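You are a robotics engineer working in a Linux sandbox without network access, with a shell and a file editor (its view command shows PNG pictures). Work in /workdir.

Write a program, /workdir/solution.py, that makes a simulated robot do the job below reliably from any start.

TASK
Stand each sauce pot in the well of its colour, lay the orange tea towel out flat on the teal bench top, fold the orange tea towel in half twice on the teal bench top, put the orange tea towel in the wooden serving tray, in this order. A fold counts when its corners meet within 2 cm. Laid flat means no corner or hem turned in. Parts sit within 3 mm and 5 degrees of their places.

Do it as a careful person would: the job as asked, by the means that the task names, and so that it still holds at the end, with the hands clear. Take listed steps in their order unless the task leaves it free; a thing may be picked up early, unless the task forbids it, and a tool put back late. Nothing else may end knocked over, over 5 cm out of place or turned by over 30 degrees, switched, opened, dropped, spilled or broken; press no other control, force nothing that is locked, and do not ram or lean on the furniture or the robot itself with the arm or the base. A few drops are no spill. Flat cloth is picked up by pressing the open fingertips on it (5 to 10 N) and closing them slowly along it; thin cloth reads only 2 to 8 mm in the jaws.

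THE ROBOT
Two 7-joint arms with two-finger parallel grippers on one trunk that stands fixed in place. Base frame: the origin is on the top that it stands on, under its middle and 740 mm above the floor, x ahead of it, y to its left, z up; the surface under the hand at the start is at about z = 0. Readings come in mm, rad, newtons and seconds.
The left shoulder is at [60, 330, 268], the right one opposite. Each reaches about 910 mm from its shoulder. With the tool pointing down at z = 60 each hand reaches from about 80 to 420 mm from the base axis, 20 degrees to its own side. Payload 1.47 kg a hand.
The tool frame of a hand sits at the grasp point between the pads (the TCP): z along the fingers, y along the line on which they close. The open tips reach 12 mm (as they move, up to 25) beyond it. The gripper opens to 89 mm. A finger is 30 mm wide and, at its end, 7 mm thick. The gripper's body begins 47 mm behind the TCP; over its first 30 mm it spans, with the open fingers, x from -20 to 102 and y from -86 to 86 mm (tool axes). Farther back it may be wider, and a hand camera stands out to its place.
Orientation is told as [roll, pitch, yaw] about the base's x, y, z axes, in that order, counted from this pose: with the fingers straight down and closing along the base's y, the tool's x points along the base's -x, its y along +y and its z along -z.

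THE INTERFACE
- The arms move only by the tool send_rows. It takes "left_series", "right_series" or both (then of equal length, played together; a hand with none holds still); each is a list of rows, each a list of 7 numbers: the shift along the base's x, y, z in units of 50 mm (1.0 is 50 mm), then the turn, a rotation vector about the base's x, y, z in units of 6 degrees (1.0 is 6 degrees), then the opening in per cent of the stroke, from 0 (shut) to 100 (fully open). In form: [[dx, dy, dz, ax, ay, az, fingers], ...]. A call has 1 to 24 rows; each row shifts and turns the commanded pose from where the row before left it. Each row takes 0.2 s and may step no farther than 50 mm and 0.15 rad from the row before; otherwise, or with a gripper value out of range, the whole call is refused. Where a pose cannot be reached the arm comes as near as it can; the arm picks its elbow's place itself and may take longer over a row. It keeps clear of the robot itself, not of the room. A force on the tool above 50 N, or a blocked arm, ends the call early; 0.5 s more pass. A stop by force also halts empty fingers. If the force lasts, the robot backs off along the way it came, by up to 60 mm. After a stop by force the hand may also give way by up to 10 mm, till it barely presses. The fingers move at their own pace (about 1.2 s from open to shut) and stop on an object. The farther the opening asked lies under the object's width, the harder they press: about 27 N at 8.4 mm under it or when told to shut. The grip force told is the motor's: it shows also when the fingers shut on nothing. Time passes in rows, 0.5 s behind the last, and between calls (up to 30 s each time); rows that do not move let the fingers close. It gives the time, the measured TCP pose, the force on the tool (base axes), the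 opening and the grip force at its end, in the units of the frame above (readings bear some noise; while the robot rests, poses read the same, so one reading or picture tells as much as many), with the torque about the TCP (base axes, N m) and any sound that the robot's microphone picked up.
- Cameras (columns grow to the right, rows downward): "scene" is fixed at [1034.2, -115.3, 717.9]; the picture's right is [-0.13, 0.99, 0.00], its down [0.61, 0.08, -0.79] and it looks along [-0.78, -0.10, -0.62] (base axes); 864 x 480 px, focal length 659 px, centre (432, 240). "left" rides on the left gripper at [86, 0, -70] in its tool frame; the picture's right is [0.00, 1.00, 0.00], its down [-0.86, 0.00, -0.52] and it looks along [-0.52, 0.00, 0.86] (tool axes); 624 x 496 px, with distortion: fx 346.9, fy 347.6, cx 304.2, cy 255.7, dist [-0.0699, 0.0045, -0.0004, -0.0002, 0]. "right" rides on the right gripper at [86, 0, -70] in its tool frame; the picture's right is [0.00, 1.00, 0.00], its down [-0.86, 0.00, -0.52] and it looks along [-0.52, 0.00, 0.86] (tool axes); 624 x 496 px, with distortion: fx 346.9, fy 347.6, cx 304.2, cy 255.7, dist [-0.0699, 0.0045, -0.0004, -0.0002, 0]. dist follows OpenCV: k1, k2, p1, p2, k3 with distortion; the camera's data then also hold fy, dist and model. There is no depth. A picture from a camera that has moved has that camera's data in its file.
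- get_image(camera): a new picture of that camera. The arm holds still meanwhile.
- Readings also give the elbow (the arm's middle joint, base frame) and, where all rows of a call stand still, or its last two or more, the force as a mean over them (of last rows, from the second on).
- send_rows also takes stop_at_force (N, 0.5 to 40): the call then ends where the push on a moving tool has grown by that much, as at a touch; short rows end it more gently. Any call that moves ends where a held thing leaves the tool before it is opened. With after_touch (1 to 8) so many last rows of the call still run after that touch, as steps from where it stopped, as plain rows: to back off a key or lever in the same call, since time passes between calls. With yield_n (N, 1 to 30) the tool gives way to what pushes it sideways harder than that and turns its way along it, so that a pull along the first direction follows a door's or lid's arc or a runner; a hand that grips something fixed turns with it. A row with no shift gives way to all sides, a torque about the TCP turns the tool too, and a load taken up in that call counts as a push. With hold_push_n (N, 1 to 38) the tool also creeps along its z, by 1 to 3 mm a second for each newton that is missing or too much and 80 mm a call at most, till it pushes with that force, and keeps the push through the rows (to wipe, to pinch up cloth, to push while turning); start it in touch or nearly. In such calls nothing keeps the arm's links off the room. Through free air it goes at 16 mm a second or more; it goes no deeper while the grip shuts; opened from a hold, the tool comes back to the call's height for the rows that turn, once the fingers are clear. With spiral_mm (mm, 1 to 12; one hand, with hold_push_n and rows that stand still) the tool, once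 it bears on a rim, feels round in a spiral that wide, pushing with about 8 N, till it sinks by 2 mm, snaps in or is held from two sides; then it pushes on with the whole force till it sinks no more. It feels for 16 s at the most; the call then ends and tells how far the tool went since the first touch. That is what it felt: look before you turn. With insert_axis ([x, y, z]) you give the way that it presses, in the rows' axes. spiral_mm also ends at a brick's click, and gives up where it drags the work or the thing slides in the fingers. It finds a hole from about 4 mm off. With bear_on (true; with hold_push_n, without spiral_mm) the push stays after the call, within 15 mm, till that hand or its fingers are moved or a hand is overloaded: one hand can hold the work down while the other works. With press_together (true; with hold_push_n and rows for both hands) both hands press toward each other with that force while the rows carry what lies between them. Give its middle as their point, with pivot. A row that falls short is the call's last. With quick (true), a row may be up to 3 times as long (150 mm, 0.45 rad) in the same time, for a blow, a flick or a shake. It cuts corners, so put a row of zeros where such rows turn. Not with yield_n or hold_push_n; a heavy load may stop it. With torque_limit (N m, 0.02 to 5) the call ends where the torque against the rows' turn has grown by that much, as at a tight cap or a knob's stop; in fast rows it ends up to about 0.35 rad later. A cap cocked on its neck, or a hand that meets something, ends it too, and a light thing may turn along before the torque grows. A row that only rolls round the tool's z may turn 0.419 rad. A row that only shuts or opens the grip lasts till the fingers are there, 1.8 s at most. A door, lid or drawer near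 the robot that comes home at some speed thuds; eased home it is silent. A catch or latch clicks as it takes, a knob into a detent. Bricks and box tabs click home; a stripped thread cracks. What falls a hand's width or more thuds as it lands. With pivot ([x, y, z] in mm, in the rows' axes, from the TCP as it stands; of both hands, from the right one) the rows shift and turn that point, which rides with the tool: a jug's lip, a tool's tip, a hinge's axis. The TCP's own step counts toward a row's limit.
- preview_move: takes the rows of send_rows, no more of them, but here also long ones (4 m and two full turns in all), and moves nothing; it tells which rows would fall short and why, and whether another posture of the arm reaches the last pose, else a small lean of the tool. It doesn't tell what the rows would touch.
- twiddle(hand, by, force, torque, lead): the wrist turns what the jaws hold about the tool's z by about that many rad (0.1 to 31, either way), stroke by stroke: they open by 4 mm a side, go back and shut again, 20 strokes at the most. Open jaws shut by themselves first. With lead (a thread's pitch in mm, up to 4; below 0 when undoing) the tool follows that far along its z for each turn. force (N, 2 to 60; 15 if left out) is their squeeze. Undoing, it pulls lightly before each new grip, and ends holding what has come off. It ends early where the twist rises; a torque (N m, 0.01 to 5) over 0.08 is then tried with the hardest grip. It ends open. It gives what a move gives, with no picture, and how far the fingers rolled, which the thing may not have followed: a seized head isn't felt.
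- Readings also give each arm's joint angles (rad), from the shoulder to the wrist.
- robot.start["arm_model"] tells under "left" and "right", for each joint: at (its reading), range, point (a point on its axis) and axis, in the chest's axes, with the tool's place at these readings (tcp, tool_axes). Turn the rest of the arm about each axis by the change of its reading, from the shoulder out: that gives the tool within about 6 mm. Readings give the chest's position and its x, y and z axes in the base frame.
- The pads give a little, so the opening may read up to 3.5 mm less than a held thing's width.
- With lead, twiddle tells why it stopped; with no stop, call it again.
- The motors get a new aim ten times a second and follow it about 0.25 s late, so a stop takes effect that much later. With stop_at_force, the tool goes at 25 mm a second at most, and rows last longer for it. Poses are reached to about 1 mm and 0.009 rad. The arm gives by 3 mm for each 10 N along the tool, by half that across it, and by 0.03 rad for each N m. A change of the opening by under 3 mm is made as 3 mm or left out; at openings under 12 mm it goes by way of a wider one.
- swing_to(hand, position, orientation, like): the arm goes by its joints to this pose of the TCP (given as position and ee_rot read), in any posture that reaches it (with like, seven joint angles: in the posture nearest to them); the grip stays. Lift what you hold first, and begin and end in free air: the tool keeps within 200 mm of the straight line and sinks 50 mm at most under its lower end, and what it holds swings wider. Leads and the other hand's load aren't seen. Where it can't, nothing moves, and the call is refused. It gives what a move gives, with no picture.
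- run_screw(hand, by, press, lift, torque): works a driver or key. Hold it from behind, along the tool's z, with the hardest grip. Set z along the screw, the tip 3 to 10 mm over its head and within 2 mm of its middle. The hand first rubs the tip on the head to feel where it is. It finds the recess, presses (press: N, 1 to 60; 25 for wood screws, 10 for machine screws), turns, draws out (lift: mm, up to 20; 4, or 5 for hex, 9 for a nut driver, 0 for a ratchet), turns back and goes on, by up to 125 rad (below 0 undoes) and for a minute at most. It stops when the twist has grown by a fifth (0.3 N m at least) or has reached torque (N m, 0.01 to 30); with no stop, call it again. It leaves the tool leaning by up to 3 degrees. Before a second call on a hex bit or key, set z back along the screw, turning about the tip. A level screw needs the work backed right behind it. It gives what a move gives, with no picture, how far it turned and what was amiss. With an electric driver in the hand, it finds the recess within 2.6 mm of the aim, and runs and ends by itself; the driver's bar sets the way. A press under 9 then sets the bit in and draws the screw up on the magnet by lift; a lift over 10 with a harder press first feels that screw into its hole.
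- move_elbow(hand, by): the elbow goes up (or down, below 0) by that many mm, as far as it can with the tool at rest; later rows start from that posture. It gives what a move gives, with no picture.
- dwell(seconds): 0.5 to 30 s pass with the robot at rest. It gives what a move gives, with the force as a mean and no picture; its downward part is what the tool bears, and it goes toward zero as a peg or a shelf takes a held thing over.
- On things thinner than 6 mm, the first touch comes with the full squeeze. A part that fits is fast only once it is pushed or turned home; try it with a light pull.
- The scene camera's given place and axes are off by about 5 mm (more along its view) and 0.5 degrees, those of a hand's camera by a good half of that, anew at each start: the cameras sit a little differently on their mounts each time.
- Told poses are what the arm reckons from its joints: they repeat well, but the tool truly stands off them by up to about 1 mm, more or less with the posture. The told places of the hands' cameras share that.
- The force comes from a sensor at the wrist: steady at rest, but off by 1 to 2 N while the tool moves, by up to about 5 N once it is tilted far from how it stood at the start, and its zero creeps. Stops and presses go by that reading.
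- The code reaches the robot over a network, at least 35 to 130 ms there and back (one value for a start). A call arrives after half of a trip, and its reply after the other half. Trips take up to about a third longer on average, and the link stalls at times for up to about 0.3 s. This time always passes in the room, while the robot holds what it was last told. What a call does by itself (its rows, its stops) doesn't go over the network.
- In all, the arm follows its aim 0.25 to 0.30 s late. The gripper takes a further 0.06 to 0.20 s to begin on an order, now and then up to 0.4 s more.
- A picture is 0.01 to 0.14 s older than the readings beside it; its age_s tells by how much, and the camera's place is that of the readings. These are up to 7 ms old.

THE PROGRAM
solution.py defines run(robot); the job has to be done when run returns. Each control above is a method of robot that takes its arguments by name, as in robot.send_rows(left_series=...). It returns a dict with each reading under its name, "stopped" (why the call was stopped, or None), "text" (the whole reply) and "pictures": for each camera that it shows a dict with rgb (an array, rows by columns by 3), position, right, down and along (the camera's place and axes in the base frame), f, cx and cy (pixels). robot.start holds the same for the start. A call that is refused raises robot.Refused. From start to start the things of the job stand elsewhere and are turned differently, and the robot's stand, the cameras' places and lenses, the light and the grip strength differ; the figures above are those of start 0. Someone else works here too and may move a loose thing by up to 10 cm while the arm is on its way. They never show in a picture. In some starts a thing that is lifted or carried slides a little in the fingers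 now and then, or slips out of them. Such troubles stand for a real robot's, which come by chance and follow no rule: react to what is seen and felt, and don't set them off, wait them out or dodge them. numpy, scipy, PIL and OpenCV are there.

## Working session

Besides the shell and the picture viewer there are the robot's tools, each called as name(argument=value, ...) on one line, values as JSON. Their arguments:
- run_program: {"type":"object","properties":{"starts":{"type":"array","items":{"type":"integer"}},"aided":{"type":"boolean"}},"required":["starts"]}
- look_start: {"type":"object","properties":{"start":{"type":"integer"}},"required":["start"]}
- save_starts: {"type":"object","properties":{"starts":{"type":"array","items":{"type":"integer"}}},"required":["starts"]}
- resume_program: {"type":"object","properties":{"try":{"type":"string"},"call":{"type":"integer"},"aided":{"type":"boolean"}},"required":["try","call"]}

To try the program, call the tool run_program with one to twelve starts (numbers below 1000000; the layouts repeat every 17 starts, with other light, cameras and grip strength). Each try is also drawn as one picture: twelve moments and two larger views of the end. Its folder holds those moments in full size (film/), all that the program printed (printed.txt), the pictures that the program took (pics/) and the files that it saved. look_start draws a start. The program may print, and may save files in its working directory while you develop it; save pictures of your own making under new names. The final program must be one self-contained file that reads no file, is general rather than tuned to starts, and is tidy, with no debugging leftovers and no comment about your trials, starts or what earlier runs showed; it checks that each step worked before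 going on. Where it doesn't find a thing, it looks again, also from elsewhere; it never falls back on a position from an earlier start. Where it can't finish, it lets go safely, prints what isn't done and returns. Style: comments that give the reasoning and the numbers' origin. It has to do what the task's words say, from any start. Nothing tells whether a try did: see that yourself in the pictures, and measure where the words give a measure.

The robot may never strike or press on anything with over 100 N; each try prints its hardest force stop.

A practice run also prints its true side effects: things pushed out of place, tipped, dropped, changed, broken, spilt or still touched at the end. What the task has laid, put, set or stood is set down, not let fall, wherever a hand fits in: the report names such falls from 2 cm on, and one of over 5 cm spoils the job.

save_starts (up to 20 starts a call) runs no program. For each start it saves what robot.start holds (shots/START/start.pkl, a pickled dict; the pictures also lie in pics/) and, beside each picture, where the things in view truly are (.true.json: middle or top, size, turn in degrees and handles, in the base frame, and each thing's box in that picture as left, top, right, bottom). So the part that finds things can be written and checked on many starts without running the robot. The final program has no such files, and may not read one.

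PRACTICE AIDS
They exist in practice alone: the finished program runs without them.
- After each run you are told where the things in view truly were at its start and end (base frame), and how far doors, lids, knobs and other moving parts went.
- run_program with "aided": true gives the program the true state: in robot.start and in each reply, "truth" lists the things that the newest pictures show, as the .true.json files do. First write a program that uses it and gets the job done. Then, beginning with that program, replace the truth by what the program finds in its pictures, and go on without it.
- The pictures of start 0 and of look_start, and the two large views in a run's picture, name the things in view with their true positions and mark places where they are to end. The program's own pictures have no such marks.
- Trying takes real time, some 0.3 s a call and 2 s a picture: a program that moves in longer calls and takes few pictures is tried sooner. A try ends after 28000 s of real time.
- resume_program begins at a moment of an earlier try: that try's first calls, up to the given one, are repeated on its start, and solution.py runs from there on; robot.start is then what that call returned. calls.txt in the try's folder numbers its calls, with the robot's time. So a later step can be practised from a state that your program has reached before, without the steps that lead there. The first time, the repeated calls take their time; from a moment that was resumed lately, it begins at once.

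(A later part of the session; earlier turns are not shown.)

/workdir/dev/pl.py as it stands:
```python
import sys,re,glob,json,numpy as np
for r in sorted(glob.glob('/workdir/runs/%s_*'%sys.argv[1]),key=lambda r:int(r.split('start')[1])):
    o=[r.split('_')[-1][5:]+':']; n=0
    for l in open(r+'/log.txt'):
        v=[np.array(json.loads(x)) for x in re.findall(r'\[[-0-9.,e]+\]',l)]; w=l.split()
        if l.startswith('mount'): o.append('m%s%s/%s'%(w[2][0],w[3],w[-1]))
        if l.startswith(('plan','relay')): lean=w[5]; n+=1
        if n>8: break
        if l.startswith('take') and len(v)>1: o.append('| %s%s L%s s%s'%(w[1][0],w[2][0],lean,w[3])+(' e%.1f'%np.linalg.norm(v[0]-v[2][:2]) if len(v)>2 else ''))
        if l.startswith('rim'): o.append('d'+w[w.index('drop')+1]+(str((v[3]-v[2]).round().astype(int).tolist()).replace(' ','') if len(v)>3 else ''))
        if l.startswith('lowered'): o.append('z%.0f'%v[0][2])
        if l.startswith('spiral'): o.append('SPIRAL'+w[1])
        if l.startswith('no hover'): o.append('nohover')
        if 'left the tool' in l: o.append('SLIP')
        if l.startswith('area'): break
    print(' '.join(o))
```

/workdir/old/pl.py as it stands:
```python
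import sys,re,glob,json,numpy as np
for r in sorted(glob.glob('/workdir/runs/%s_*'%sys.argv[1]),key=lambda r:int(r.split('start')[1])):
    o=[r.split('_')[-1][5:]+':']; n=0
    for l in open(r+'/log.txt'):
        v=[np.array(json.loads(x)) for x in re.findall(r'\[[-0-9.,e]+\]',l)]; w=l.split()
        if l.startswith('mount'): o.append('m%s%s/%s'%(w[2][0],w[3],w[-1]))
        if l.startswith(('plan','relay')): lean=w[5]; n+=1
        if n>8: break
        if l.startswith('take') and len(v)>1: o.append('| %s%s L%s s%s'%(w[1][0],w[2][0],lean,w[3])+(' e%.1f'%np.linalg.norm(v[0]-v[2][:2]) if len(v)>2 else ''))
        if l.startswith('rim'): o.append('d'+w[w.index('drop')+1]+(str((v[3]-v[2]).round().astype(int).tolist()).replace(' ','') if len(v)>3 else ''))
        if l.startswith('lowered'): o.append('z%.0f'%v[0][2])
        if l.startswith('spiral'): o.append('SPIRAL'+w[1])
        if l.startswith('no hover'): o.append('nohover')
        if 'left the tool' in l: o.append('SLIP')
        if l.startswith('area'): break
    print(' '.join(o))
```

run_program(starts=[11,19,31,37,34,35,36,39,41,45,47,48], aided=true)

```text
start 11: the program ran to its end; ended at 962 s after 585 calls; force stops 0; side effects: none; picture: runs/033_start11/film.png
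truly, at the start (base frame, mm): wooden serving tray middle [256.0, 500.0, 16.0], turned 86.0 degrees; chilli sauce pot middle [216.0, -24.0, 30.0], turned -127.0 degrees; garlic sauce pot middle [143.0, -2.0, 30.0], turned -38.0 degrees; mint sauce pot middle [141.0, 155.0, 30.0], turned -158.0 degrees; mango sauce pot middle [257.0, 293.0, 30.0], turned 77.0 degrees; orange tea towel middle [380.0, -130.0, 28.0], its own corners [[404.0, -228.0, 6.0], [342.0, -149.0, 1.0], [441.0, -108.0, 12.0], [377.0, -206.0, 42.0]], 17% lying open; teal bench top top [200.0, 150.0, 0.0], turned 90.0 degrees; serving tray top [286.0, 497.0, 6.0], turned 86.0 degrees
truly, at the end (base frame, mm): wooden serving tray middle [259.0, 503.0, 16.0], turned 85.0 degrees; chilli sauce pot middle [128.0, 441.0, 36.0], turned -27.0 degrees; garlic sauce pot middle [132.0, 489.0, 36.0], turned 122.0 degrees; mint sauce pot middle [137.0, 538.0, 36.0], turned 6.0 degrees; mango sauce pot middle [140.0, 586.0, 36.0], turned 174.0 degrees; orange tea towel middle [305.0, -56.0, 4.0], its own corners [[222.0, -284.0, 8.0], [413.0, 10.0, 1.0], [258.0, 190.0, 3.0], [419.0, -134.0, 13.0]], 57% lying open; teal bench top top [200.0, 150.0, 0.0], turned 90.0 degrees; serving tray top [289.0, 500.0, 6.0], turned 85.0 degrees
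GIVEUP time

start 19: the program ran to its end; ended at 1249 s after 813 calls; force stops 0; side effects: none; picture: runs/033_start19/film.png
truly, at the start (base frame, mm): wooden serving tray middle [335.0, 169.0, 16.0], turned -131.0 degrees; chilli sauce pot middle [10.0, -235.0, 30.0], turned -164.0 degrees; garlic sauce pot middle [175.0, -246.0, 30.0], turned 37.0 degrees; mint sauce pot middle [38.0, -81.0, 30.0], turned -168.0 degrees; mango sauce pot middle [275.0, -89.0, 30.0], turned 121.0 degrees; orange tea towel middle [449.0, -344.0, 28.0], its own corners [[487.0, -450.0, 6.0], [397.0, -357.0, 1.0], [527.0, -293.0, 8.0], [471.0, -416.0, 34.0]], 17% lying open; teal bench top top [200.0, 0.0, 0.0], turned 90.0 degrees; serving tray top [311.0, 189.0, 6.0], turned -131.0 degrees
truly, at the end (base frame, mm): wooden serving tray middle [335.0, 169.0, 16.0], turned -131.0 degrees; chilli sauce pot middle [10.0, -235.0, 30.0], turned -164.0 degrees; garlic sauce pot middle [446.0, 105.0, 36.0], turned 177.0 degrees; mint sauce pot middle [413.0, 68.0, 36.0], turned -66.0 degrees; mango sauce pot middle [382.0, 33.0, 36.0], turned 141.0 degrees; orange tea towel middle [449.0, -344.0, 28.0], its own corners [[487.0, -450.0, 6.0], [397.0, -357.0, 1.0], [527.0, -293.0, 8.0], [471.0, -416.0, 34.0]], 17% lying open; teal bench top top [200.0, 0.0, 0.0], turned 90.0 degrees; serving tray top [311.0, 189.0, 6.0], turned -131.0 degrees
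GIVEUP not in their wells: red

start 31: the program ran to its end; ended at 963 s after 576 calls; force stops 0; side effects: none; picture: runs/033_start31/film.png
truly, at the start (base frame, mm): wooden serving tray middle [302.0, 86.0, 16.0], turned 26.0 degrees; chilli sauce pot middle [233.0, -545.0, 30.0], turned 144.0 degrees; garlic sauce pot middle [345.0, -194.0, 30.0], turned 59.0 degrees; mint sauce pot middle [164.0, -204.0, 30.0], turned -68.0 degrees; mango sauce pot middle [50.0, -577.0, 30.0], turned -78.0 degrees; orange tea towel middle [402.0, -409.0, 29.0], its own corners [[407.0, -517.0, 7.0], [357.0, -402.0, 1.0], [450.0, -405.0, 11.0], [381.0, -490.0, 38.0]], 16% lying open; teal bench top top [200.0, -100.0, 0.0], turned 90.0 degrees; serving tray top [316.0, 59.0, 6.0], turned 26.0 degrees
truly, at the end (base frame, mm): wooden serving tray middle [292.0, 94.0, 16.0], turned 29.0 degrees; chilli sauce pot middle [167.0, 169.0, 36.0], turned -56.0 degrees; garlic sauce pot middle [210.0, 192.0, 36.0], turned 99.0 degrees; mint sauce pot middle [252.0, 216.0, 36.0], turned -71.0 degrees; mango sauce pot middle [294.0, 239.0, 36.0], turned 47.0 degrees; orange tea towel middle [349.0, -349.0, 3.0], its own corners [[408.0, -150.0, 2.0], [411.0, -543.0, 5.0], [405.0, -548.0, 1.0], [407.0, -152.0, 1.0]], 50% lying open; teal bench top top [200.0, -100.0, 0.0], turned 90.0 degrees; serving tray top [307.0, 67.0, 6.0], turned 29.0 degrees
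GIVEUP time

start 37: the program ran to its end; ended at 982 s after 620 calls; force stops 0; side effects: none; picture: runs/033_start37/film.png
truly, at the start (base frame, mm): wooden serving tray middle [296.0, 346.0, 16.0], turned -173.0 degrees; chilli sauce pot middle [114.0, -611.0, 30.0], turned -29.0 degrees; garlic sauce pot middle [187.0, -378.0, 30.0], turned -73.0 degrees; mint sauce pot middle [166.0, -239.0, 30.0], turned 95.0 degrees; mango sauce pot middle [197.0, -84.0, 30.0], turned -78.0 degrees; orange tea towel middle [377.0, -481.0, 22.0], its own corners [[418.0, -584.0, 15.0], [346.0, -497.0, 1.0], [434.0, -456.0, 19.0], [328.0, -570.0, 38.0]], 25% lying open; teal bench top top [200.0, -100.0, 0.0], turned 90.0 degrees; serving tray top [293.0, 377.0, 6.0], turned -173.0 degrees
truly, at the end (base frame, mm): wooden serving tray middle [303.0, 349.0, 16.0], turned -174.0 degrees; chilli sauce pot middle [390.0, 232.0, 36.0], turned 89.0 degrees; garlic sauce pot middle [342.0, 228.0, 36.0], turned -70.0 degrees; mint sauce pot middle [293.0, 222.0, 36.0], turned 49.0 degrees; mango sauce pot middle [245.0, 217.0, 36.0], turned -59.0 degrees; orange tea towel middle [337.0, -352.0, 3.0], its own corners [[220.0, -553.0, 1.0], [222.0, -162.0, 1.0], [467.0, -153.0, 3.0], [455.0, -550.0, 1.0]], 89% lying open; teal bench top top [200.0, -100.0, 0.0], turned 90.0 degrees; serving tray top [300.0, 380.0, 6.0], turned -174.0 degrees
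GIVEUP time

start 34: the program ran to its end; ended at 239 s after 164 calls; force stops 0; side effects: none; picture: runs/033_start34/film.png
truly, at the start (base frame, mm): wooden serving tray middle [315.0, 2.0, 16.0], turned 147.0 degrees; chilli sauce pot middle [140.0, -229.0, 30.0], turned 8.0 degrees; garlic sauce pot middle [127.0, -590.0, 30.0], turned -80.0 degrees; mint sauce pot middle [235.0, -384.0, 30.0], turned 55.0 degrees; mango sauce pot middle [4.0, -208.0, 30.0], turned 60.0 degrees; orange tea towel middle [434.0, -449.0, 29.0], its own corners [[491.0, -539.0, 7.0], [401.0, -488.0, 1.0], [467.0, -402.0, 1.0], [462.0, -511.0, 45.0]], 15% lying open; teal bench top top [200.0, -100.0, 0.0], turned 90.0 degrees; serving tray top [332.0, 28.0, 6.0], turned 147.0 degrees
truly, at the end (base frame, mm): wooden serving tray middle [315.0, 2.0, 16.0], turned 147.0 degrees; chilli sauce pot middle [140.0, -229.0, 30.0], turned 8.0 degrees; garlic sauce pot middle [127.0, -590.0, 30.0], turned -80.0 degrees; mint sauce pot middle [226.0, -89.0, 36.0], turned 126.0 degrees; mango sauce pot middle [-30.0, -148.0, 17.0], turned 30.0 degrees; orange tea towel middle [434.0, -449.0, 29.0], its own corners [[491.0, -539.0, 7.0], [401.0, -488.0, 1.0], [467.0, -402.0, 1.0], [462.0, -511.0, 45.0]], 15% lying open; teal bench top top [200.0, -100.0, 0.0], turned 90.0 degrees; serving tray top [332.0, 28.0, 6.0], turned 147.0 degrees
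GIVEUP no way was found to stand the yellow pot up

start 35: the program ran to its end; ended at 967 s after 587 calls; force stops 0; side effects: none; picture: runs/033_start35/film.png
truly, at the start (base frame, mm): wooden serving tray middle [299.0, 352.0, 16.0], turned -164.0 degrees; chilli sauce pot middle [142.0, -191.0, 30.0], turned -109.0 degrees; garlic sauce pot middle [49.0, 97.0, 30.0], turned -7.0 degrees; mint sauce pot middle [134.0, 53.0, 30.0], turned 180.0 degrees; mango sauce pot middle [367.0, 42.0, 30.0], turned 150.0 degrees; orange tea towel middle [406.0, -228.0, 25.0], its own corners [[474.0, -292.0, 16.0], [384.0, -271.0, 1.0], [428.0, -193.0, 27.0], [475.0, -288.0, 44.0]], 19% lying open; teal bench top top [200.0, 100.0, 0.0], turned 90.0 degrees; serving tray top [290.0, 381.0, 6.0], turned -164.0 degrees
truly, at the end (base frame, mm): wooden serving tray middle [299.0, 351.0, 16.0], turned -164.0 degrees; chilli sauce pot middle [403.0, 251.0, 36.0], turned 38.0 degrees; garlic sauce pot middle [358.0, 238.0, 36.0], turned -22.0 degrees; mint sauce pot middle [311.0, 224.0, 36.0], turned -129.0 degrees; mango sauce pot middle [264.0, 211.0, 36.0], turned -161.0 degrees; orange tea towel middle [421.0, -238.0, 2.0], its own corners [[588.0, -98.0, -17.0], [521.0, -449.0, 1.0], [251.0, -408.0, 1.0], [348.0, -43.0, 1.0]], 94% lying open; teal bench top top [200.0, 100.0, 0.0], turned 90.0 degrees; serving tray top [290.0, 381.0, 6.0], turned -164.0 degrees
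GIVEUP time

start 36: the program ran to its end; ended at 1314 s after 819 calls; force stops 0; side effects: none; picture: runs/033_start36/film.png
truly, at the start (base frame, mm): wooden serving tray middle [335.0, 169.0, 16.0], turned -131.0 degrees; chilli sauce pot middle [10.0, -235.0, 30.0], turned -164.0 degrees; garlic sauce pot middle [175.0, -246.0, 30.0], turned 37.0 degrees; mint sauce pot middle [38.0, -81.0, 30.0], turned -168.0 degrees; mango sauce pot middle [275.0, -89.0, 30.0], turned 121.0 degrees; orange tea towel middle [449.0, -344.0, 28.0], its own corners [[487.0, -450.0, 6.0], [397.0, -357.0, 1.0], [527.0, -293.0, 8.0], [471.0, -416.0, 34.0]], 17% lying open; teal bench top top [200.0, 0.0, 0.0], turned 90.0 degrees; serving tray top [311.0, 189.0, 6.0], turned -131.0 degrees
truly, at the end (base frame, mm): wooden serving tray middle [335.0, 169.0, 16.0], turned -131.0 degrees; chilli sauce pot middle [10.0, -235.0, 30.0], turned -164.0 degrees; garlic sauce pot middle [446.0, 107.0, 36.0], turned -180.0 degrees; mint sauce pot middle [415.0, 70.0, 36.0], turned -65.0 degrees; mango sauce pot middle [383.0, 32.0, 36.0], turned 141.0 degrees; orange tea towel middle [449.0, -344.0, 28.0], its own corners [[487.0, -450.0, 6.0], [397.0, -357.0, 1.0], [527.0, -293.0, 8.0], [471.0, -416.0, 34.0]], 17% lying open; teal bench top top [200.0, 0.0, 0.0], turned 90.0 degrees; serving tray top [311.0, 189.0, 6.0], turned -131.0 degrees
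GIVEUP not in their wells: red

start 39: the program ran to its end; ended at 1026 s after 565 calls; force stops 0; side effects: none; picture: runs/033_start39/film.png
truly, at the start (base frame, mm): wooden serving tray middle [296.0, 358.0, 16.0], turned 176.0 degrees; chilli sauce pot middle [202.0, -255.0, 30.0], turned 144.0 degrees; garlic sauce pot middle [148.0, -28.0, 30.0], turned -109.0 degrees; mint sauce pot middle [46.0, -230.0, 30.0], turned -71.0 degrees; mango sauce pot middle [179.0, 141.0, 30.0], turned 63.0 degrees; orange tea towel middle [385.0, -144.0, 23.0], its own corners [[450.0, -245.0, 23.0], [361.0, -162.0, 1.0], [464.0, -102.0, 23.0], [346.0, -229.0, 13.0]], 26% lying open; teal bench top top [150.0, 150.0, 0.0], turned 90.0 degrees; serving tray top [298.0, 389.0, 6.0], turned 176.0 degrees
truly, at the end (base frame, mm): wooden serving tray middle [306.0, 358.0, 16.0], turned 175.0 degrees; chilli sauce pot middle [369.0, 226.0, 36.0], turned 98.0 degrees; garlic sauce pot middle [320.0, 231.0, 36.0], turned -67.0 degrees; mint sauce pot middle [272.0, 235.0, 36.0], turned -172.0 degrees; mango sauce pot middle [222.0, 239.0, 36.0], turned 61.0 degrees; orange tea towel middle [275.0, -279.0, 4.0], its own corners [[223.0, -36.0, 2.0], [410.0, -350.0, 1.0], [206.0, -521.0, 1.0], [412.0, -202.0, 11.0]], 58% lying open; teal bench top top [150.0, 150.0, 0.0], turned 90.0 degrees; serving tray top [309.0, 388.0, 6.0], turned 175.0 degrees
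GIVEUP time

start 41: the program ran to its end; ended at 986 s after 641 calls; force stops 0; side effects: none; picture: runs/033_start41/film.png
truly, at the start (base frame, mm): wooden serving tray middle [326.0, 53.0, 16.0], turned 76.0 degrees; chilli sauce pot middle [73.0, -140.0, 30.0], turned 63.0 degrees; garlic sauce pot middle [67.0, -592.0, 30.0], turned -2.0 degrees; mint sauce pot middle [238.0, -127.0, 30.0], turned 66.0 degrees; mango sauce pot middle [227.0, -293.0, 30.0], turned 114.0 degrees; orange tea towel middle [420.0, -427.0, 23.0], its own corners [[474.0, -524.0, 14.0], [390.0, -451.0, 1.0], [474.0, -384.0, 19.0], [394.0, -511.0, 32.0]], 25% lying open; serving tray top [356.0, 45.0, 6.0], turned 76.0 degrees
truly, at the end (base frame, mm): wooden serving tray middle [326.0, 53.0, 16.0], turned 76.0 degrees; chilli sauce pot middle [187.0, 14.0, 36.0], turned 77.0 degrees; garlic sauce pot middle [198.0, 61.0, 36.0], turned 154.0 degrees; mint sauce pot middle [211.0, 108.0, 36.0], turned 97.0 degrees; mango sauce pot middle [222.0, 154.0, 36.0], turned 132.0 degrees; orange tea towel middle [343.0, -534.0, 11.0], its own corners [[276.0, -347.0, 1.0], [414.0, -603.0, 1.0], [343.0, -610.0, 3.0], [358.0, -357.0, 4.0]], 38% lying open; teal bench top top [200.0, -100.0, 0.0], turned 90.0 degrees; serving tray top [356.0, 45.0, 6.0], turned 76.0 degrees
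GIVEUP time

start 45: the program ran to its end; ended at 960 s after 588 calls; force stops 2, the hardest at 50 N; side effects: none; picture: runs/033_start45/film.png
truly, at the start (base frame, mm): wooden serving tray middle [256.0, 500.0, 16.0], turned 86.0 degrees; chilli sauce pot middle [216.0, -24.0, 30.0], turned -127.0 degrees; garlic sauce pot middle [143.0, -2.0, 30.0], turned -38.0 degrees; mint sauce pot middle [141.0, 155.0, 30.0], turned -158.0 degrees; mango sauce pot middle [257.0, 293.0, 30.0], turned 77.0 degrees; orange tea towel middle [380.0, -130.0, 28.0], its own corners [[404.0, -228.0, 6.0], [342.0, -149.0, 1.0], [441.0, -108.0, 12.0], [377.0, -206.0, 42.0]], 17% lying open; teal bench top top [200.0, 150.0, 0.0], turned 90.0 degrees; serving tray top [286.0, 497.0, 6.0], turned 86.0 degrees
truly, at the end (base frame, mm): wooden serving tray middle [257.0, 501.0, 16.0], turned 85.0 degrees; chilli sauce pot middle [127.0, 438.0, 36.0], turned -34.0 degrees; garlic sauce pot middle [131.0, 488.0, 36.0], turned 132.0 degrees; mint sauce pot middle [135.0, 535.0, 36.0], turned 4.0 degrees; mango sauce pot middle [139.0, 584.0, 36.0], turned 179.0 degrees; orange tea towel middle [343.0, -137.0, 6.0], its own corners [[407.0, -48.0, 1.0], [416.0, -52.0, 2.0], [415.0, -51.0, 4.0], [411.0, -53.0, 1.0]], 25% lying open; teal bench top top [200.0, 150.0, 0.0], turned 90.0 degrees; serving tray top [288.0, 498.0, 6.0], turned 85.0 degrees
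GIVEUP time

start 47: the program ran to its end; ended at 992 s after 607 calls; force stops 0; side effects: none; picture: runs/033_start47/film.png
truly, at the start (base frame, mm): wooden serving tray middle [167.0, 76.0, 16.0], turned 179.0 degrees; chilli sauce pot middle [100.0, -636.0, 30.0], turned -94.0 degrees; garlic sauce pot middle [234.0, -717.0, 30.0], turned 145.0 degrees; mint sauce pot middle [179.0, -446.0, 30.0], turned -157.0 degrees; mango sauce pot middle [172.0, -303.0, 30.0], turned 83.0 degrees; orange tea towel middle [373.0, -614.0, 25.0], its own corners [[446.0, -718.0, 19.0], [351.0, -634.0, 1.0], [419.0, -594.0, 19.0], [328.0, -699.0, 1.0]], 23% lying open; teal bench top top [150.0, -250.0, 0.0], turned 90.0 degrees; serving tray top [167.0, 107.0, 6.0], turned 179.0 degrees
truly, at the end (base frame, mm): wooden serving tray middle [169.0, 76.0, 16.0], turned 180.0 degrees; chilli sauce pot middle [241.0, -49.0, 36.0], turned 15.0 degrees; garlic sauce pot middle [193.0, -48.0, 36.0], turned -125.0 degrees; mint sauce pot middle [144.0, -49.0, 36.0], turned -130.0 degrees; mango sauce pot middle [96.0, -48.0, 36.0], turned 103.0 degrees; orange tea towel middle [244.0, -423.0, 4.0], its own corners [[195.0, -186.0, 13.0], [334.0, -506.0, 1.0], [205.0, -640.0, 9.0], [347.0, -346.0, 2.0]], 55% lying open; teal bench top top [150.0, -250.0, 0.0], turned 90.0 degrees; serving tray top [169.0, 107.0, 6.0], turned 180.0 degrees
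GIVEUP time

start 48: the program ran to its end; ended at 962 s after 612 calls; force stops 0; side effects: none; picture: runs/033_start48/film.png
truly, at the start (base frame, mm): wooden serving tray middle [302.0, 86.0, 16.0], turned 26.0 degrees; chilli sauce pot middle [233.0, -545.0, 30.0], turned 144.0 degrees; garlic sauce pot middle [345.0, -194.0, 30.0], turned 59.0 degrees; mint sauce pot middle [164.0, -204.0, 30.0], turned -68.0 degrees; mango sauce pot middle [50.0, -577.0, 30.0], turned -78.0 degrees; orange tea towel middle [402.0, -409.0, 29.0], its own corners [[407.0, -517.0, 7.0], [357.0, -402.0, 1.0], [450.0, -405.0, 11.0], [381.0, -490.0, 38.0]], 16% lying open; teal bench top top [200.0, -100.0, 0.0], turned 90.0 degrees; serving tray top [316.0, 59.0, 6.0], turned 26.0 degrees
truly, at the end (base frame, mm): wooden serving tray middle [310.0, 104.0, 16.0], turned 29.0 degrees; chilli sauce pot middle [186.0, 178.0, 36.0], turned -56.0 degrees; garlic sauce pot middle [229.0, 202.0, 36.0], turned 98.0 degrees; mint sauce pot middle [272.0, 225.0, 36.0], turned -116.0 degrees; mango sauce pot middle [314.0, 249.0, 36.0], turned -17.0 degrees; orange tea towel middle [393.0, -362.0, 2.0], its own corners [[527.0, -164.0, 7.0], [530.0, -556.0, 1.0], [261.0, -560.0, 6.0], [259.0, -171.0, 1.0]], 100% lying open; teal bench top top [200.0, -100.0, 0.0], turned 90.0 degrees; serving tray top [325.0, 77.0, 6.0], turned 29.0 degrees
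GIVEUP time
```

```bash
cd /workdir; python3 dev/pl.py 033 | cut -c1-260; grep -vE "swivel|survey" runs/033_start19/log.txt | sed -n '12,34p' | cut -c1-210; echo; grep -vE "swivel|survey" runs/033_start34/log.txt | tail -22 | cut -c1-210
```

```text
11: ml3/0.814 mr3/0.104 | rl L30 s1 e2.2 d1[3,3,-1] z2 | wl L15 s1 e2.2 d3[0,2,-2] z3 | gl L15 s1 e2.0 d1[0,1,0] z0 | yl L15 s1 e1.4 d0.5[0,1,0] z3
19: ml3/0.507 mr3/0.777 | yl L0 s1 e1.0 d-4[-1,1,0] z0 | gl L0 s1 e0.9 d4.5[-1,-1,-4] z4 | wr L-30 s0.994 e2.0 d0[1,2,-3] z3 | rr L-42 s1 e2.2 | rr L-42 s1 e3.2 | rr L-42 s1 e2.2 | rr L-42 s1 e2.8 | rr L-42 s1 e3.6
31: ml3/0.434 mr3/0.403 | rr L0 s1 e0.0 d-1[0,1,0] z0 | wr L0 s1 e3.0 d-1[1,2,1] z11 SPIRAL-0.3 | gl L-15 s1 e2.0 SLIP | gr L0 s1 e2.0 d1.5[1,1,-3] z2 | yr L0 s1 e0.0 d10.5[0,1,-13] z22 SPIRAL11.8 d9.5[0,1,-12] z12 SPIRAL12 d2[0,-1,-12] z12 SPIRAL11 z15 | yr L
34: mr3/0.624 ml3/0.54 | gr L30 s0.997 e2.0 d-2.5[-1,-2,0] z-0 | yr L30 s1 e3.0 | yr L-42 s0.865 e9.2 z-0
35: ml3/0.382 mr3/0.102 | yr L0 s1 e0.0 d-3[0,-1,0] z-0 | gl L0 s1 e2.2 d2[1,0,0] z1 | wl L30 s1 e1.9 d0[1,0,0] z0 | rr L15 s1 e1.4 d6.5[-1,-1,-7] z7
36: ml3/0.355 mr3/0.479 | yl L0 s1 e1.0 d-1[0,0,0] z0 | gl L0 s1 e0.3 d2[1,0,-2] z2 | wr L-30 s0.994 e1.4 d3[1,1,0] z-0 | rr L-42 s1 e1.0 | rl L42 s1 e3.6 | rr L-42 s1 e1.0 | rr L-42 s1 e1.0 | rr L-42 s1 e1.0
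37: ml3/0.488 mr3/0.343 | yr L0 s1 e0.0 | yr L15 s1 e1.0 d-3.5[0,-1,-1] z0 | gr L30 s1 e2.2 d1[-1,0,-3] z6 | wr L30 s0.541 e35.2 | wr L30 s0.333 e2.2 d0.5[-2,1,-1] z0 | rr L0 s1 e1.0 d0.5[1,0,0] z10 SPIRAL-0.2
39: ml3/0.576 mr3/0.462 | yr L-15 s1 e0.0 d-0.5[0,0,0] z-0 | gr L30 s1 e1.0 d0[-1,1,-1] z1 | wl L0 s1 e1.0 d4[0,0,-4] z4 | rr L30 s1 e1.0 d22.5[0,0,-1] z9 SPIRAL0.34
41: ml3/0.588 mr3/0.275 | yr L30 s0.979 e1.4 d-3.5[-1,-1,0] z0 | gr L0 s1 e0.0 SLIP | gl L0 s1 e0.0 d0.5[-1,0,0] z2 | wr L0 s1 e1.4 d2.5[1,1,-2] z2 | rr L15 s1 e1.0 d0[0,1,0] z0
45: ml3/0.626 mr3/0.0214 | rl L30 s1 e1.0 d1[-1,0,-1] z0 | wl L15 s1 e2.2 d0[0,1,1] z0 | gl L15 s1 e1.4 d1[0,0,0] z1 | yl L15 s1 e1.0 d-1[0,-1,1] z-0
47: mr3/0.55 ml3/0.632 | yr L30 s1 e1.4 d-1.5[2,0,-1] z0 | gr L30 s1 e2.2 d-2[3,-1,0] z0 | wr L0 s1 e1.0 d-2[2,1,0] z0 | rr L0 s1 e1.0 d-2[1,0,0] z-0
48: ml3/0.455 mr3/0.429 | rr L0 s1 e1.4 d0.5[0,1,0] z0 | wr L0 s1 e3.0 d0[1,1,0] z0 | gl L-15 s1 e2.0 d1.5[-1,-1,-1] z0 | yr L0 s1 e1.0 SLIP z3 | yr L0 s1 e2.0 nohover z0 | yr L15 s1 e2.2 d7.5[4,3,-7] z23 SPIRAL22.9 d22[6,3,-6] z24 SPIRAL23.3 d22[7,3,-8] z23 S
take white right 0.994 [175,-244] [174,-244] {[175,-246,30] 0}
rim white [-1.97,-2.25] 0.1 [0.0,1.0,0.0,0.0] drop 0 [392,14,115] {[393,16,112] 2}
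lowered [0.77,0.87,3.04] [-1.4,-0.9,7.9] False
relay red right [18,-227,53] 396 -42 [179,-173,53] 315 141
take red right 1 [12,-234] [12,-231] {[10,-235,30] 0}
   short 109 ((right [17,-230,53] 396 [-42.0,0.0])) right hand would fall short: row 2 (row 2: the arm would meet the robot's body; short by 32.0 mm and 0.0 rad; no clear posture reaches the last pose from here
shape red 0.0419 0.27 [9,-236,38] 0.115 0.0112
inspect red right [10,-233] ([11,-234] None) {[10,-235,30] 0} 191
relay red right [14,-228,53] 427 -42 [179,-173,53] 315 191
take red right 1 [11,-232] [11,-234] {[10,-235,30] 0}
   short 137 ((right [14,-226,53] 427 [-42.0,0.0])) right hand would fall short: row 2 (row 2: the arm would meet the robot's body; short by 4.0 mm and 0.0 rad; no clear posture reaches the last pose from here;
shape red 0.0425 0.268 [9,-236,37] 0.129 0.0116
inspect red right [10,-234] ([11,-234] None) {[10,-235,30] 0} 232
relay red right [16,-229,53] 407 -42 [179,-173,53] 315 232
take red right 1 [12,-234] [11,-234] {[10,-235,30] 0}
   short 164 ((right [16,-229,53] 407 [-42.0,0.0])) right hand would fall short: row 2 (row 2: the arm would meet the robot's body; short by 21.0 mm and 0.0 rad; no clear posture reaches the last pose from here
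shape red 0.0421 0.272 [9,-235,38] 0.117 0.00986
inspect red right [9,-233] ([11,-234] None) {[10,-235,30] 0} 272
relay red right [16,-229,53] 407 -42 [179,-173,53] 315 272
take red right 1 [12,-233] [11,-234] {[10,-235,30] 0}
   short 191 ((right [16,-228,53] 407 [-42.0,0.0])) right hand would fall short: row 2 (row 2: the arm would meet the robot's body; short by 21.0 mm and 0.0 rad; no clear posture reaches the last pose from here
shape red 0.0379 0.268 [9,-235,37] 0.121 0.00934
inspect red right [9,-233] ([11,-234] None) {[10,-235,30] 0} 313

inspect yellow left [-44,-140] ([-31,-147] 300) {[-30,-148,17] 89} 210
   STOP 149 stopped in row 7 (left hand): the arm was blocked; the commanded pose is now the measured one
   no travel 149 left [-86,-147,143] [-91,-147,144] 179 [-18.0,0.0]
shape yellow 0.375 0.0482 [-30,-147,120] 0.0305 0.0688
inspect yellow left [-31,-147] ([-30,-147] 300) {[-30,-148,17] 89} 217
raise yellow right [-26,-145,32] 390 -30 [205,117,32] 343 -30 80 217
   short 155 ((left [328,627,380] 228 [-0.0,0.0])) left hand would fall short: row 1, 2 (row 1: the arm would meet the other arm; short by 90.0 mm and 0.192 rad; another posture of the arm reaches the last pose
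   no travel 155 left [-28,-129,156] [328,627,380] 228 [0.0,0.0]
   no travel 157 right [328,-627,380] [7,-126,97] 390 [-30.0,0.0]
   no travel 157 right [328,-627,380] [-88,-164,144] 196 [-18.0,0.0]
   no travel 157 right [328,-627,380] [-22,-163,156] 296 [0.0,0.0]
   no travel 157 right [328,-627,380] [-13,-152,156] 346 [0.0,0.0]
   no travel 157 right [328,-627,380] [-37,-164,156] 246 [0.0,0.0]
   no travel 157 right [328,-627,380] [-16,-137,156] 396 [0.0,0.0]
   no travel 157 right [328,-627,380] [-47,-152,156] 196 [0.0,0.0]
   no travel 157 right [328,-627,380] [-129,-176,112] 196 [-40.0,0.0]
   no travel 157 right [328,-627,380] [-60,-140,154] 346 [20.0,0.0]
   no travel 157 right [328,-627,380] [-55,-166,154] 396 [20.0,0.0]
shape yellow 0.519 0.05 [-31,-149,120] 0.0139 0.0918
inspect yellow right [-30,-147] ([-31,-149] 300) {[-30,-148,17] 89} 234
GIVEUP no way was found to stand the yellow pot up
done 239 41.2
```

```bash
cd /workdir; cat > dev/tl.sh <<'E'
# towel log without truth
sed -n '/^area 1/,$p' runs/$1/log.txt | grep -vE "^(survey|  pairs|  scene|   ELBOW|left_|right_|   now|  end|area|   swivel|done|  hem|STATE -1|check)" | sed -E 's/^  pic #[0-9]+ [a-z]+ t ([0-9]+) \(([0-9.]+) \(\[[^]]*\] [-0-9.]+ (\[[^]]*\])\) (\[[^]]*\]) \[[^]]*\] (\[[^]]*\]).*/<\2 \4>/; s/ -> \[[^]]*\]//; s/^ +//; s/stopped in row//; s/; the comm.*//; s/\((left|right) \[[^]]*\] [-0-9.]+ ([0-9.]+)\)/\2/g; s/^pinch (\([^)]*\)).*/p\1/; s/^(span [0-9]+ -?1).*/\1/; s/^FLATTEN //; s/^TIDY drag (True|False) (\[[^]]*\]).* ([0-9]+)$/DRAG \2 \3/; s/^TIDY corner.* ([0-9.]+) ([0-9]+)$/CORNER \1 \2/; s/^length/l/' | cut -c1-${2:-70} | awk '/^(heap|trailed|hem|STATE|TRAY)/{printf "\n"} {printf "%s; ",$0}'; echo
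E
for s in 11 31 37 35; do echo "== $s"; sh dev/tl.sh 033_start$s 50; done
```

```text
== 11
<0.193 [130,69]>; <0.184 [119,66]>; 
heap 205; <0.19 [82.7,22.6]>; p(1.9); <0.183 [108,39]>; 
heap 233; <0.185 [28.5,45.5]>; p(3.5); <0.268 [228,35]>; l 377; <0.0849 [91.9,50.8]>; p(2.4); span 433 -1; lay 0 0; <0.493 [152,43]>; <0.493 [151,42]>; 
heap 305; <0.179 [197,40]>; p(2.7); <0.228 [122,37]>; l 278; <0.377 [265,51]>; <0.375 [265,49]>; 
trailed 347; <0.335 [129,55]>; p(2.4); <0.366 [142,56]>; l 328; <0.142 [84.3,43.5]>; p(8.1); span 442 -1; lay 0 0; <0.598 [180,60]>; <0.588 [176,61]>; 
heap 416; <0.541 [180,73]>; p(2.7); <0.235 [107,33]>; l 324; <0.102 [91.5,59.4]>; p(2.7); span 410 -1; lay 0 0; <0.522 [60.0,58.3]>; 
heap 494; <0.49 [54.7,63.8]>; p(1.9); <0.264 [129,114]>; <0.26 [145,94]>; 
heap 524; <0.229 [105,74]>; p(3.2); <0.339 [103,57]>; l 302; <0.135 [49.2,45.3]>; p(4.1); span 386 -1; lay 0 0; <0.503 [150,49]>; 
heap 590; <0.444 [155,51]>; p(2.7); <0.298 [126,27]>; l 327; <0.147 [105,42]>; p(1.9); span 421 -1; lay 0 0; <0.56 [95.9,54.0]>; <0.556 [98.1,52.4]>; 
heap 659; <0.325 [211,57]>; p(11.1); <0.252 [176,30]>; l 331; <0.0991 [58.8,32.9]>; p(2.4); span 416 -1; lay 0 0; <0.533 [205,39]>; <0.528 [210,31]>; 
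heap 734; <0.423 [229,30]>; p(3.5); <0.284 [262,24]>; l 355; <0.107 [71.8,62.6]>; p(3.2); span 440 -1; lay 0 0; <0.547 [200,34]>; <0.538 [199,32]>; 
heap 802; <0.329 [226,26]>; p(3.2); <0.289 [293,28]>; l 383; <0.0998 [72.7,62.9]>; p(2.7); span 443 -1; lay 0 0; <0.564 [198,30]>; <0.562 [192,28]>; 
heap 883; <0.326 [122,30]>; p(4.1); <0.258 [272,42]>; l 371; <0.0863 [93.8,54.6]>; p(2.7); span 443 -1; lay 0 0; GIVEUP time; 
== 31
<0.194 [114,60]>; 
heap 387; <0.116 [120,30]>; p(0); p(4.8); <0.131 [104,35]>; l 197; <0.291 [190,47]>; <0.292 [188,45]>; 
trailed 442; <0.293 [221,47]>; 
heap 444; <0.257 [308,41]>; p(4); <0.128 [113,63]>; l 219; <0.353 [242,54]>; <0.354 [232,61]>; 
trailed 487; <0.153 [88.4,66.9]>; p(2.8); <0.273 [179,39]>; l 270; <0.458 [238,81]>; <0.451 [238,82]>; 
trailed 529; <0.379 [238,73]>; p(2.4); <0.412 [162,51]>; l 352; <0.12 [47.7,47.3]>; p(5.6); OFF 355 left [280,-228,67] [279,-232,74] 86.1 [0.0; span 444 -1; lay 0 0; <0.592 [179,53]>; <0.583 [179,51]>; 
heap 602; <0.55 [182,39]>; p(2.8); <0.296 [275,38]>; l 382; <0.0954 [82.3,69.2]>; p(3.6); span 444 -1; lay 0 0; <0.588 [59.9,40.1]>; 
hem 670; p(2.4 7.2); span 291 1; lay 60 30; drag 60; <0.658 [212,133]>; 
heap 708; <0.431 [192,19]>; p(2.4); <0.351 [289,33]>; l 380; <0.111 [70.5,57.6]>; p(2.8); span 445 -1; lay 0 0; <0.593 [187,40]>; 
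hem 784; p(3.2 6.8); span 286 1; lay 60 30; drag 60; <0.643 [247,131]>; <0.645 [244,133]>; 
hem 825; p(6.8 7.6); OFF 507 left [483,-201,67] [485,-202,74] 90.1 [0.0; span 287 1; lay 60 30; drag 65; <0.648 [247,135]>; <0.651 [232,137]>; 
hem 867; p(2.8 2.4); span 304 -1; lay 0 0; drag 80; <0.92 [383,258]>; DRAG [-1.0,-0.0] 908; drag 35; <0.974 [390,276]>; 
STATE 0 927; p(2.8 2.8); GIVEUP time; 
== 37
<0.256 [173,119]>; 
heap 232; <0.229 [76.1,53.0]>; p(3.2); <0.229 [195,31]>; l 270; <0.386 [90.9,28.9]>; <0.383 [90.6,46.6]>; 
trailed 276; <0.282 [34.5,96.9]>; p(3.2); <0.242 [72.6,40.5]>; l 307; <0.111 [94.3,67.3]>; p(2.8); span 416 -1; lay 0 0; <0.552 [201,50]>; <0.547 [200,48]>; 
heap 341; <0.508 [197,46]>; p(0.8); p(12); <0.294 [135,35]>; l 320; <0.144 [81.8,51.3]>; p(0.4); p(10.8); span 443 -1; lay 0 0; <0.694 [112,111]>; <0.69 [108,110]>; 
hem 434; p(2.4 2.4); span 306 1; lay 75 15; drag 50; <0.855 [378,239]>; DRAG [1.0,0.07] 476; drag 8.73; <0.879 [377,246]>; DRAG [-1.0,-0.06] 492; drag 47.4; <0.972 [386,276]>; DRAG [0.08,-1.0] 511; drag 52.4; <0.973 [395,270]>; 
STATE 0 528; p(2.8 2.8); <0.503 [396,141]>; 
STATE 1 562; p(11.6); <0.274 [211,135]>; 
heap 588; <0.237 [139,134]>; p(2.8); <0.213 [67.2,46.0]>; l 239; <0.358 [67.9,41.3]>; <0.349 [67.5,38.9]>; 
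trailed 628; <0.214 [100,39]>; p(3.6); <0.363 [106,36]>; l 353; <0.116 [56.1,74.4]>; p(2.4); span 443 -1; lay 0 0; <0.57 [70.1,35.7]>; <0.565 [68.2,34.1]>; 
heap 703; <0.492 [68.9,37.1]>; p(2.4); <0.36 [198,33]>; l 353; <0.139 [45.0,62.7]>; p(2.8); span 406 -1; lay 0 0; <0.646 [158,133]>; 
hem 772; p(2.4 2.4); span 306 1; lay 75 15; drag 50; <0.777 [88,209]>; DRAG [0.99,-0.12] 812; drag 25; <0.81 [124,212]>; DRAG [-0.99,0.17] 830; drag 20; <0.814 [125,210]>; DRAG [0.98,-0.17] 850; drag 25; <0.824 [146,214]>; DRAG [-0.98,0.18] 870; drag 15; <0.836 [161,211]>; DRAG [0.19,0.98] 888; drag 100; <0.844 [212,206]>; <0.842 [201,207]>; DRAG [-0.19,-0.98] 904; drag 100; <0.833 [159,210]>; <0.834 [157,210]>; CORNER 9.34 919; <0.852 [193,210]>; 
hem 936; p(2 2.4); span 311 -1; lay 0 0; drag 80; GIVEUP time; 
== 35
<0.214 [90.7,62.9]>; 
heap 188; <0.148 [205,49]>; p(7.3); <0.207 [68.8,28.1]>; l 289; <0.306 [273,54]>; 
trailed 229; <0.194 [120,46]>; p(3.2); <0.318 [149,47]>; l 363; <0.0894 [53.1,23.4]>; p(2.7); span 443 -1; lay 0 0; <0.576 [225,23]>; 
heap 294; <0.256 [97.9,40.0]>; p(2.7); <0.34 [192,38]>; l 351; <0.0999 [33.2,33.2]>; p(2.4); span 443 -1; lay 0 0; <0.593 [222,36]>; <0.589 [223,35]>; 
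hem 373; p(4.1 2.7); span 264 1; lay 60 0; drag 75; <0.763 [353,205]>; <0.759 [352,204]>; DRAG [1.0,-0.02] 421; DRAG [-1.0,0.02] 421; drag 55; <0.864 [294,220]>; DRAG [1.0,-0.07] 439; DRAG [-1.0,0.07] 439; drag 3.19; <0.863 [307,220]>; DRAG [0.07,1.0] 460; drag 100; <0.987 [398,271]>; <0.979 [397,270]>; 
STATE 0 478; p(2.7 2.7); <0.502 [395,141]>; 
STATE 1 510; p(3.2); <0.484 [384,134]>; 
STATE 1 523; p(3.2); <0.48 [380,132]>; 
STATE 1 536; p(10.8); <0.25 [199,137]>; 
STATE 2 561; 
TRAY left [355,-49] -180 -158 [278,433,22] 23.9 56; p(11.9); no travel 371 left [354,-228,276] [341,292,279] -1; pic #59 left t 593 False {63 [[427,-195,16],[422,-; <0.147 [140,106]>; <0.145 [137,99]>; 
heap 599; <0.156 [128,103]>; p(4.3); <0.285 [180,39]>; l 274; <0.391 [147,102]>; 
trailed 634; <0.369 [105,112]>; p(1.9); STOP 417  2 (right hand): the held thing left the ; <0.389 [150,105]>; 
heap 660; <0.353 [139,103]>; p(2.7); <0.31 [207,28]>; l 322; <0.137 [95.0,96.1]>; p(2.7); span 418 -1; lay 0 0; <0.556 [225,49]>; <0.548 [225,48]>; 
hem 740; p(3.5 2.7); span 255 1; lay 60 0; drag 75; <0.519 [215,62]>; <0.516 [218,63]>; 
heap 783; <0.397 [189,135]>; p(0.8); p(3.5); <0.305 [189,38]>; l 363; <0.0849 [55.6,49.1]>; p(2.4); span 443 -1; lay 0 0; <0.584 [202,47]>; 
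hem 880; p(3.5 4.9); OFF 544 left [405,-237,67] [408,-240,74] 60.1 [0.0; span 288 1; lay 60 0; drag 75; <0.875 [288,215]>; <0.871 [299,216]>; DRAG [0.99,-0.13] 924; DRAG [-0.99,0.13] 924; drag 10; <0.888 [292,223]>; DRAG [0.99,-0.16] 945; DRAG [-0.99,0.16] 945; drag 14.7; GIVEUP time; 
```

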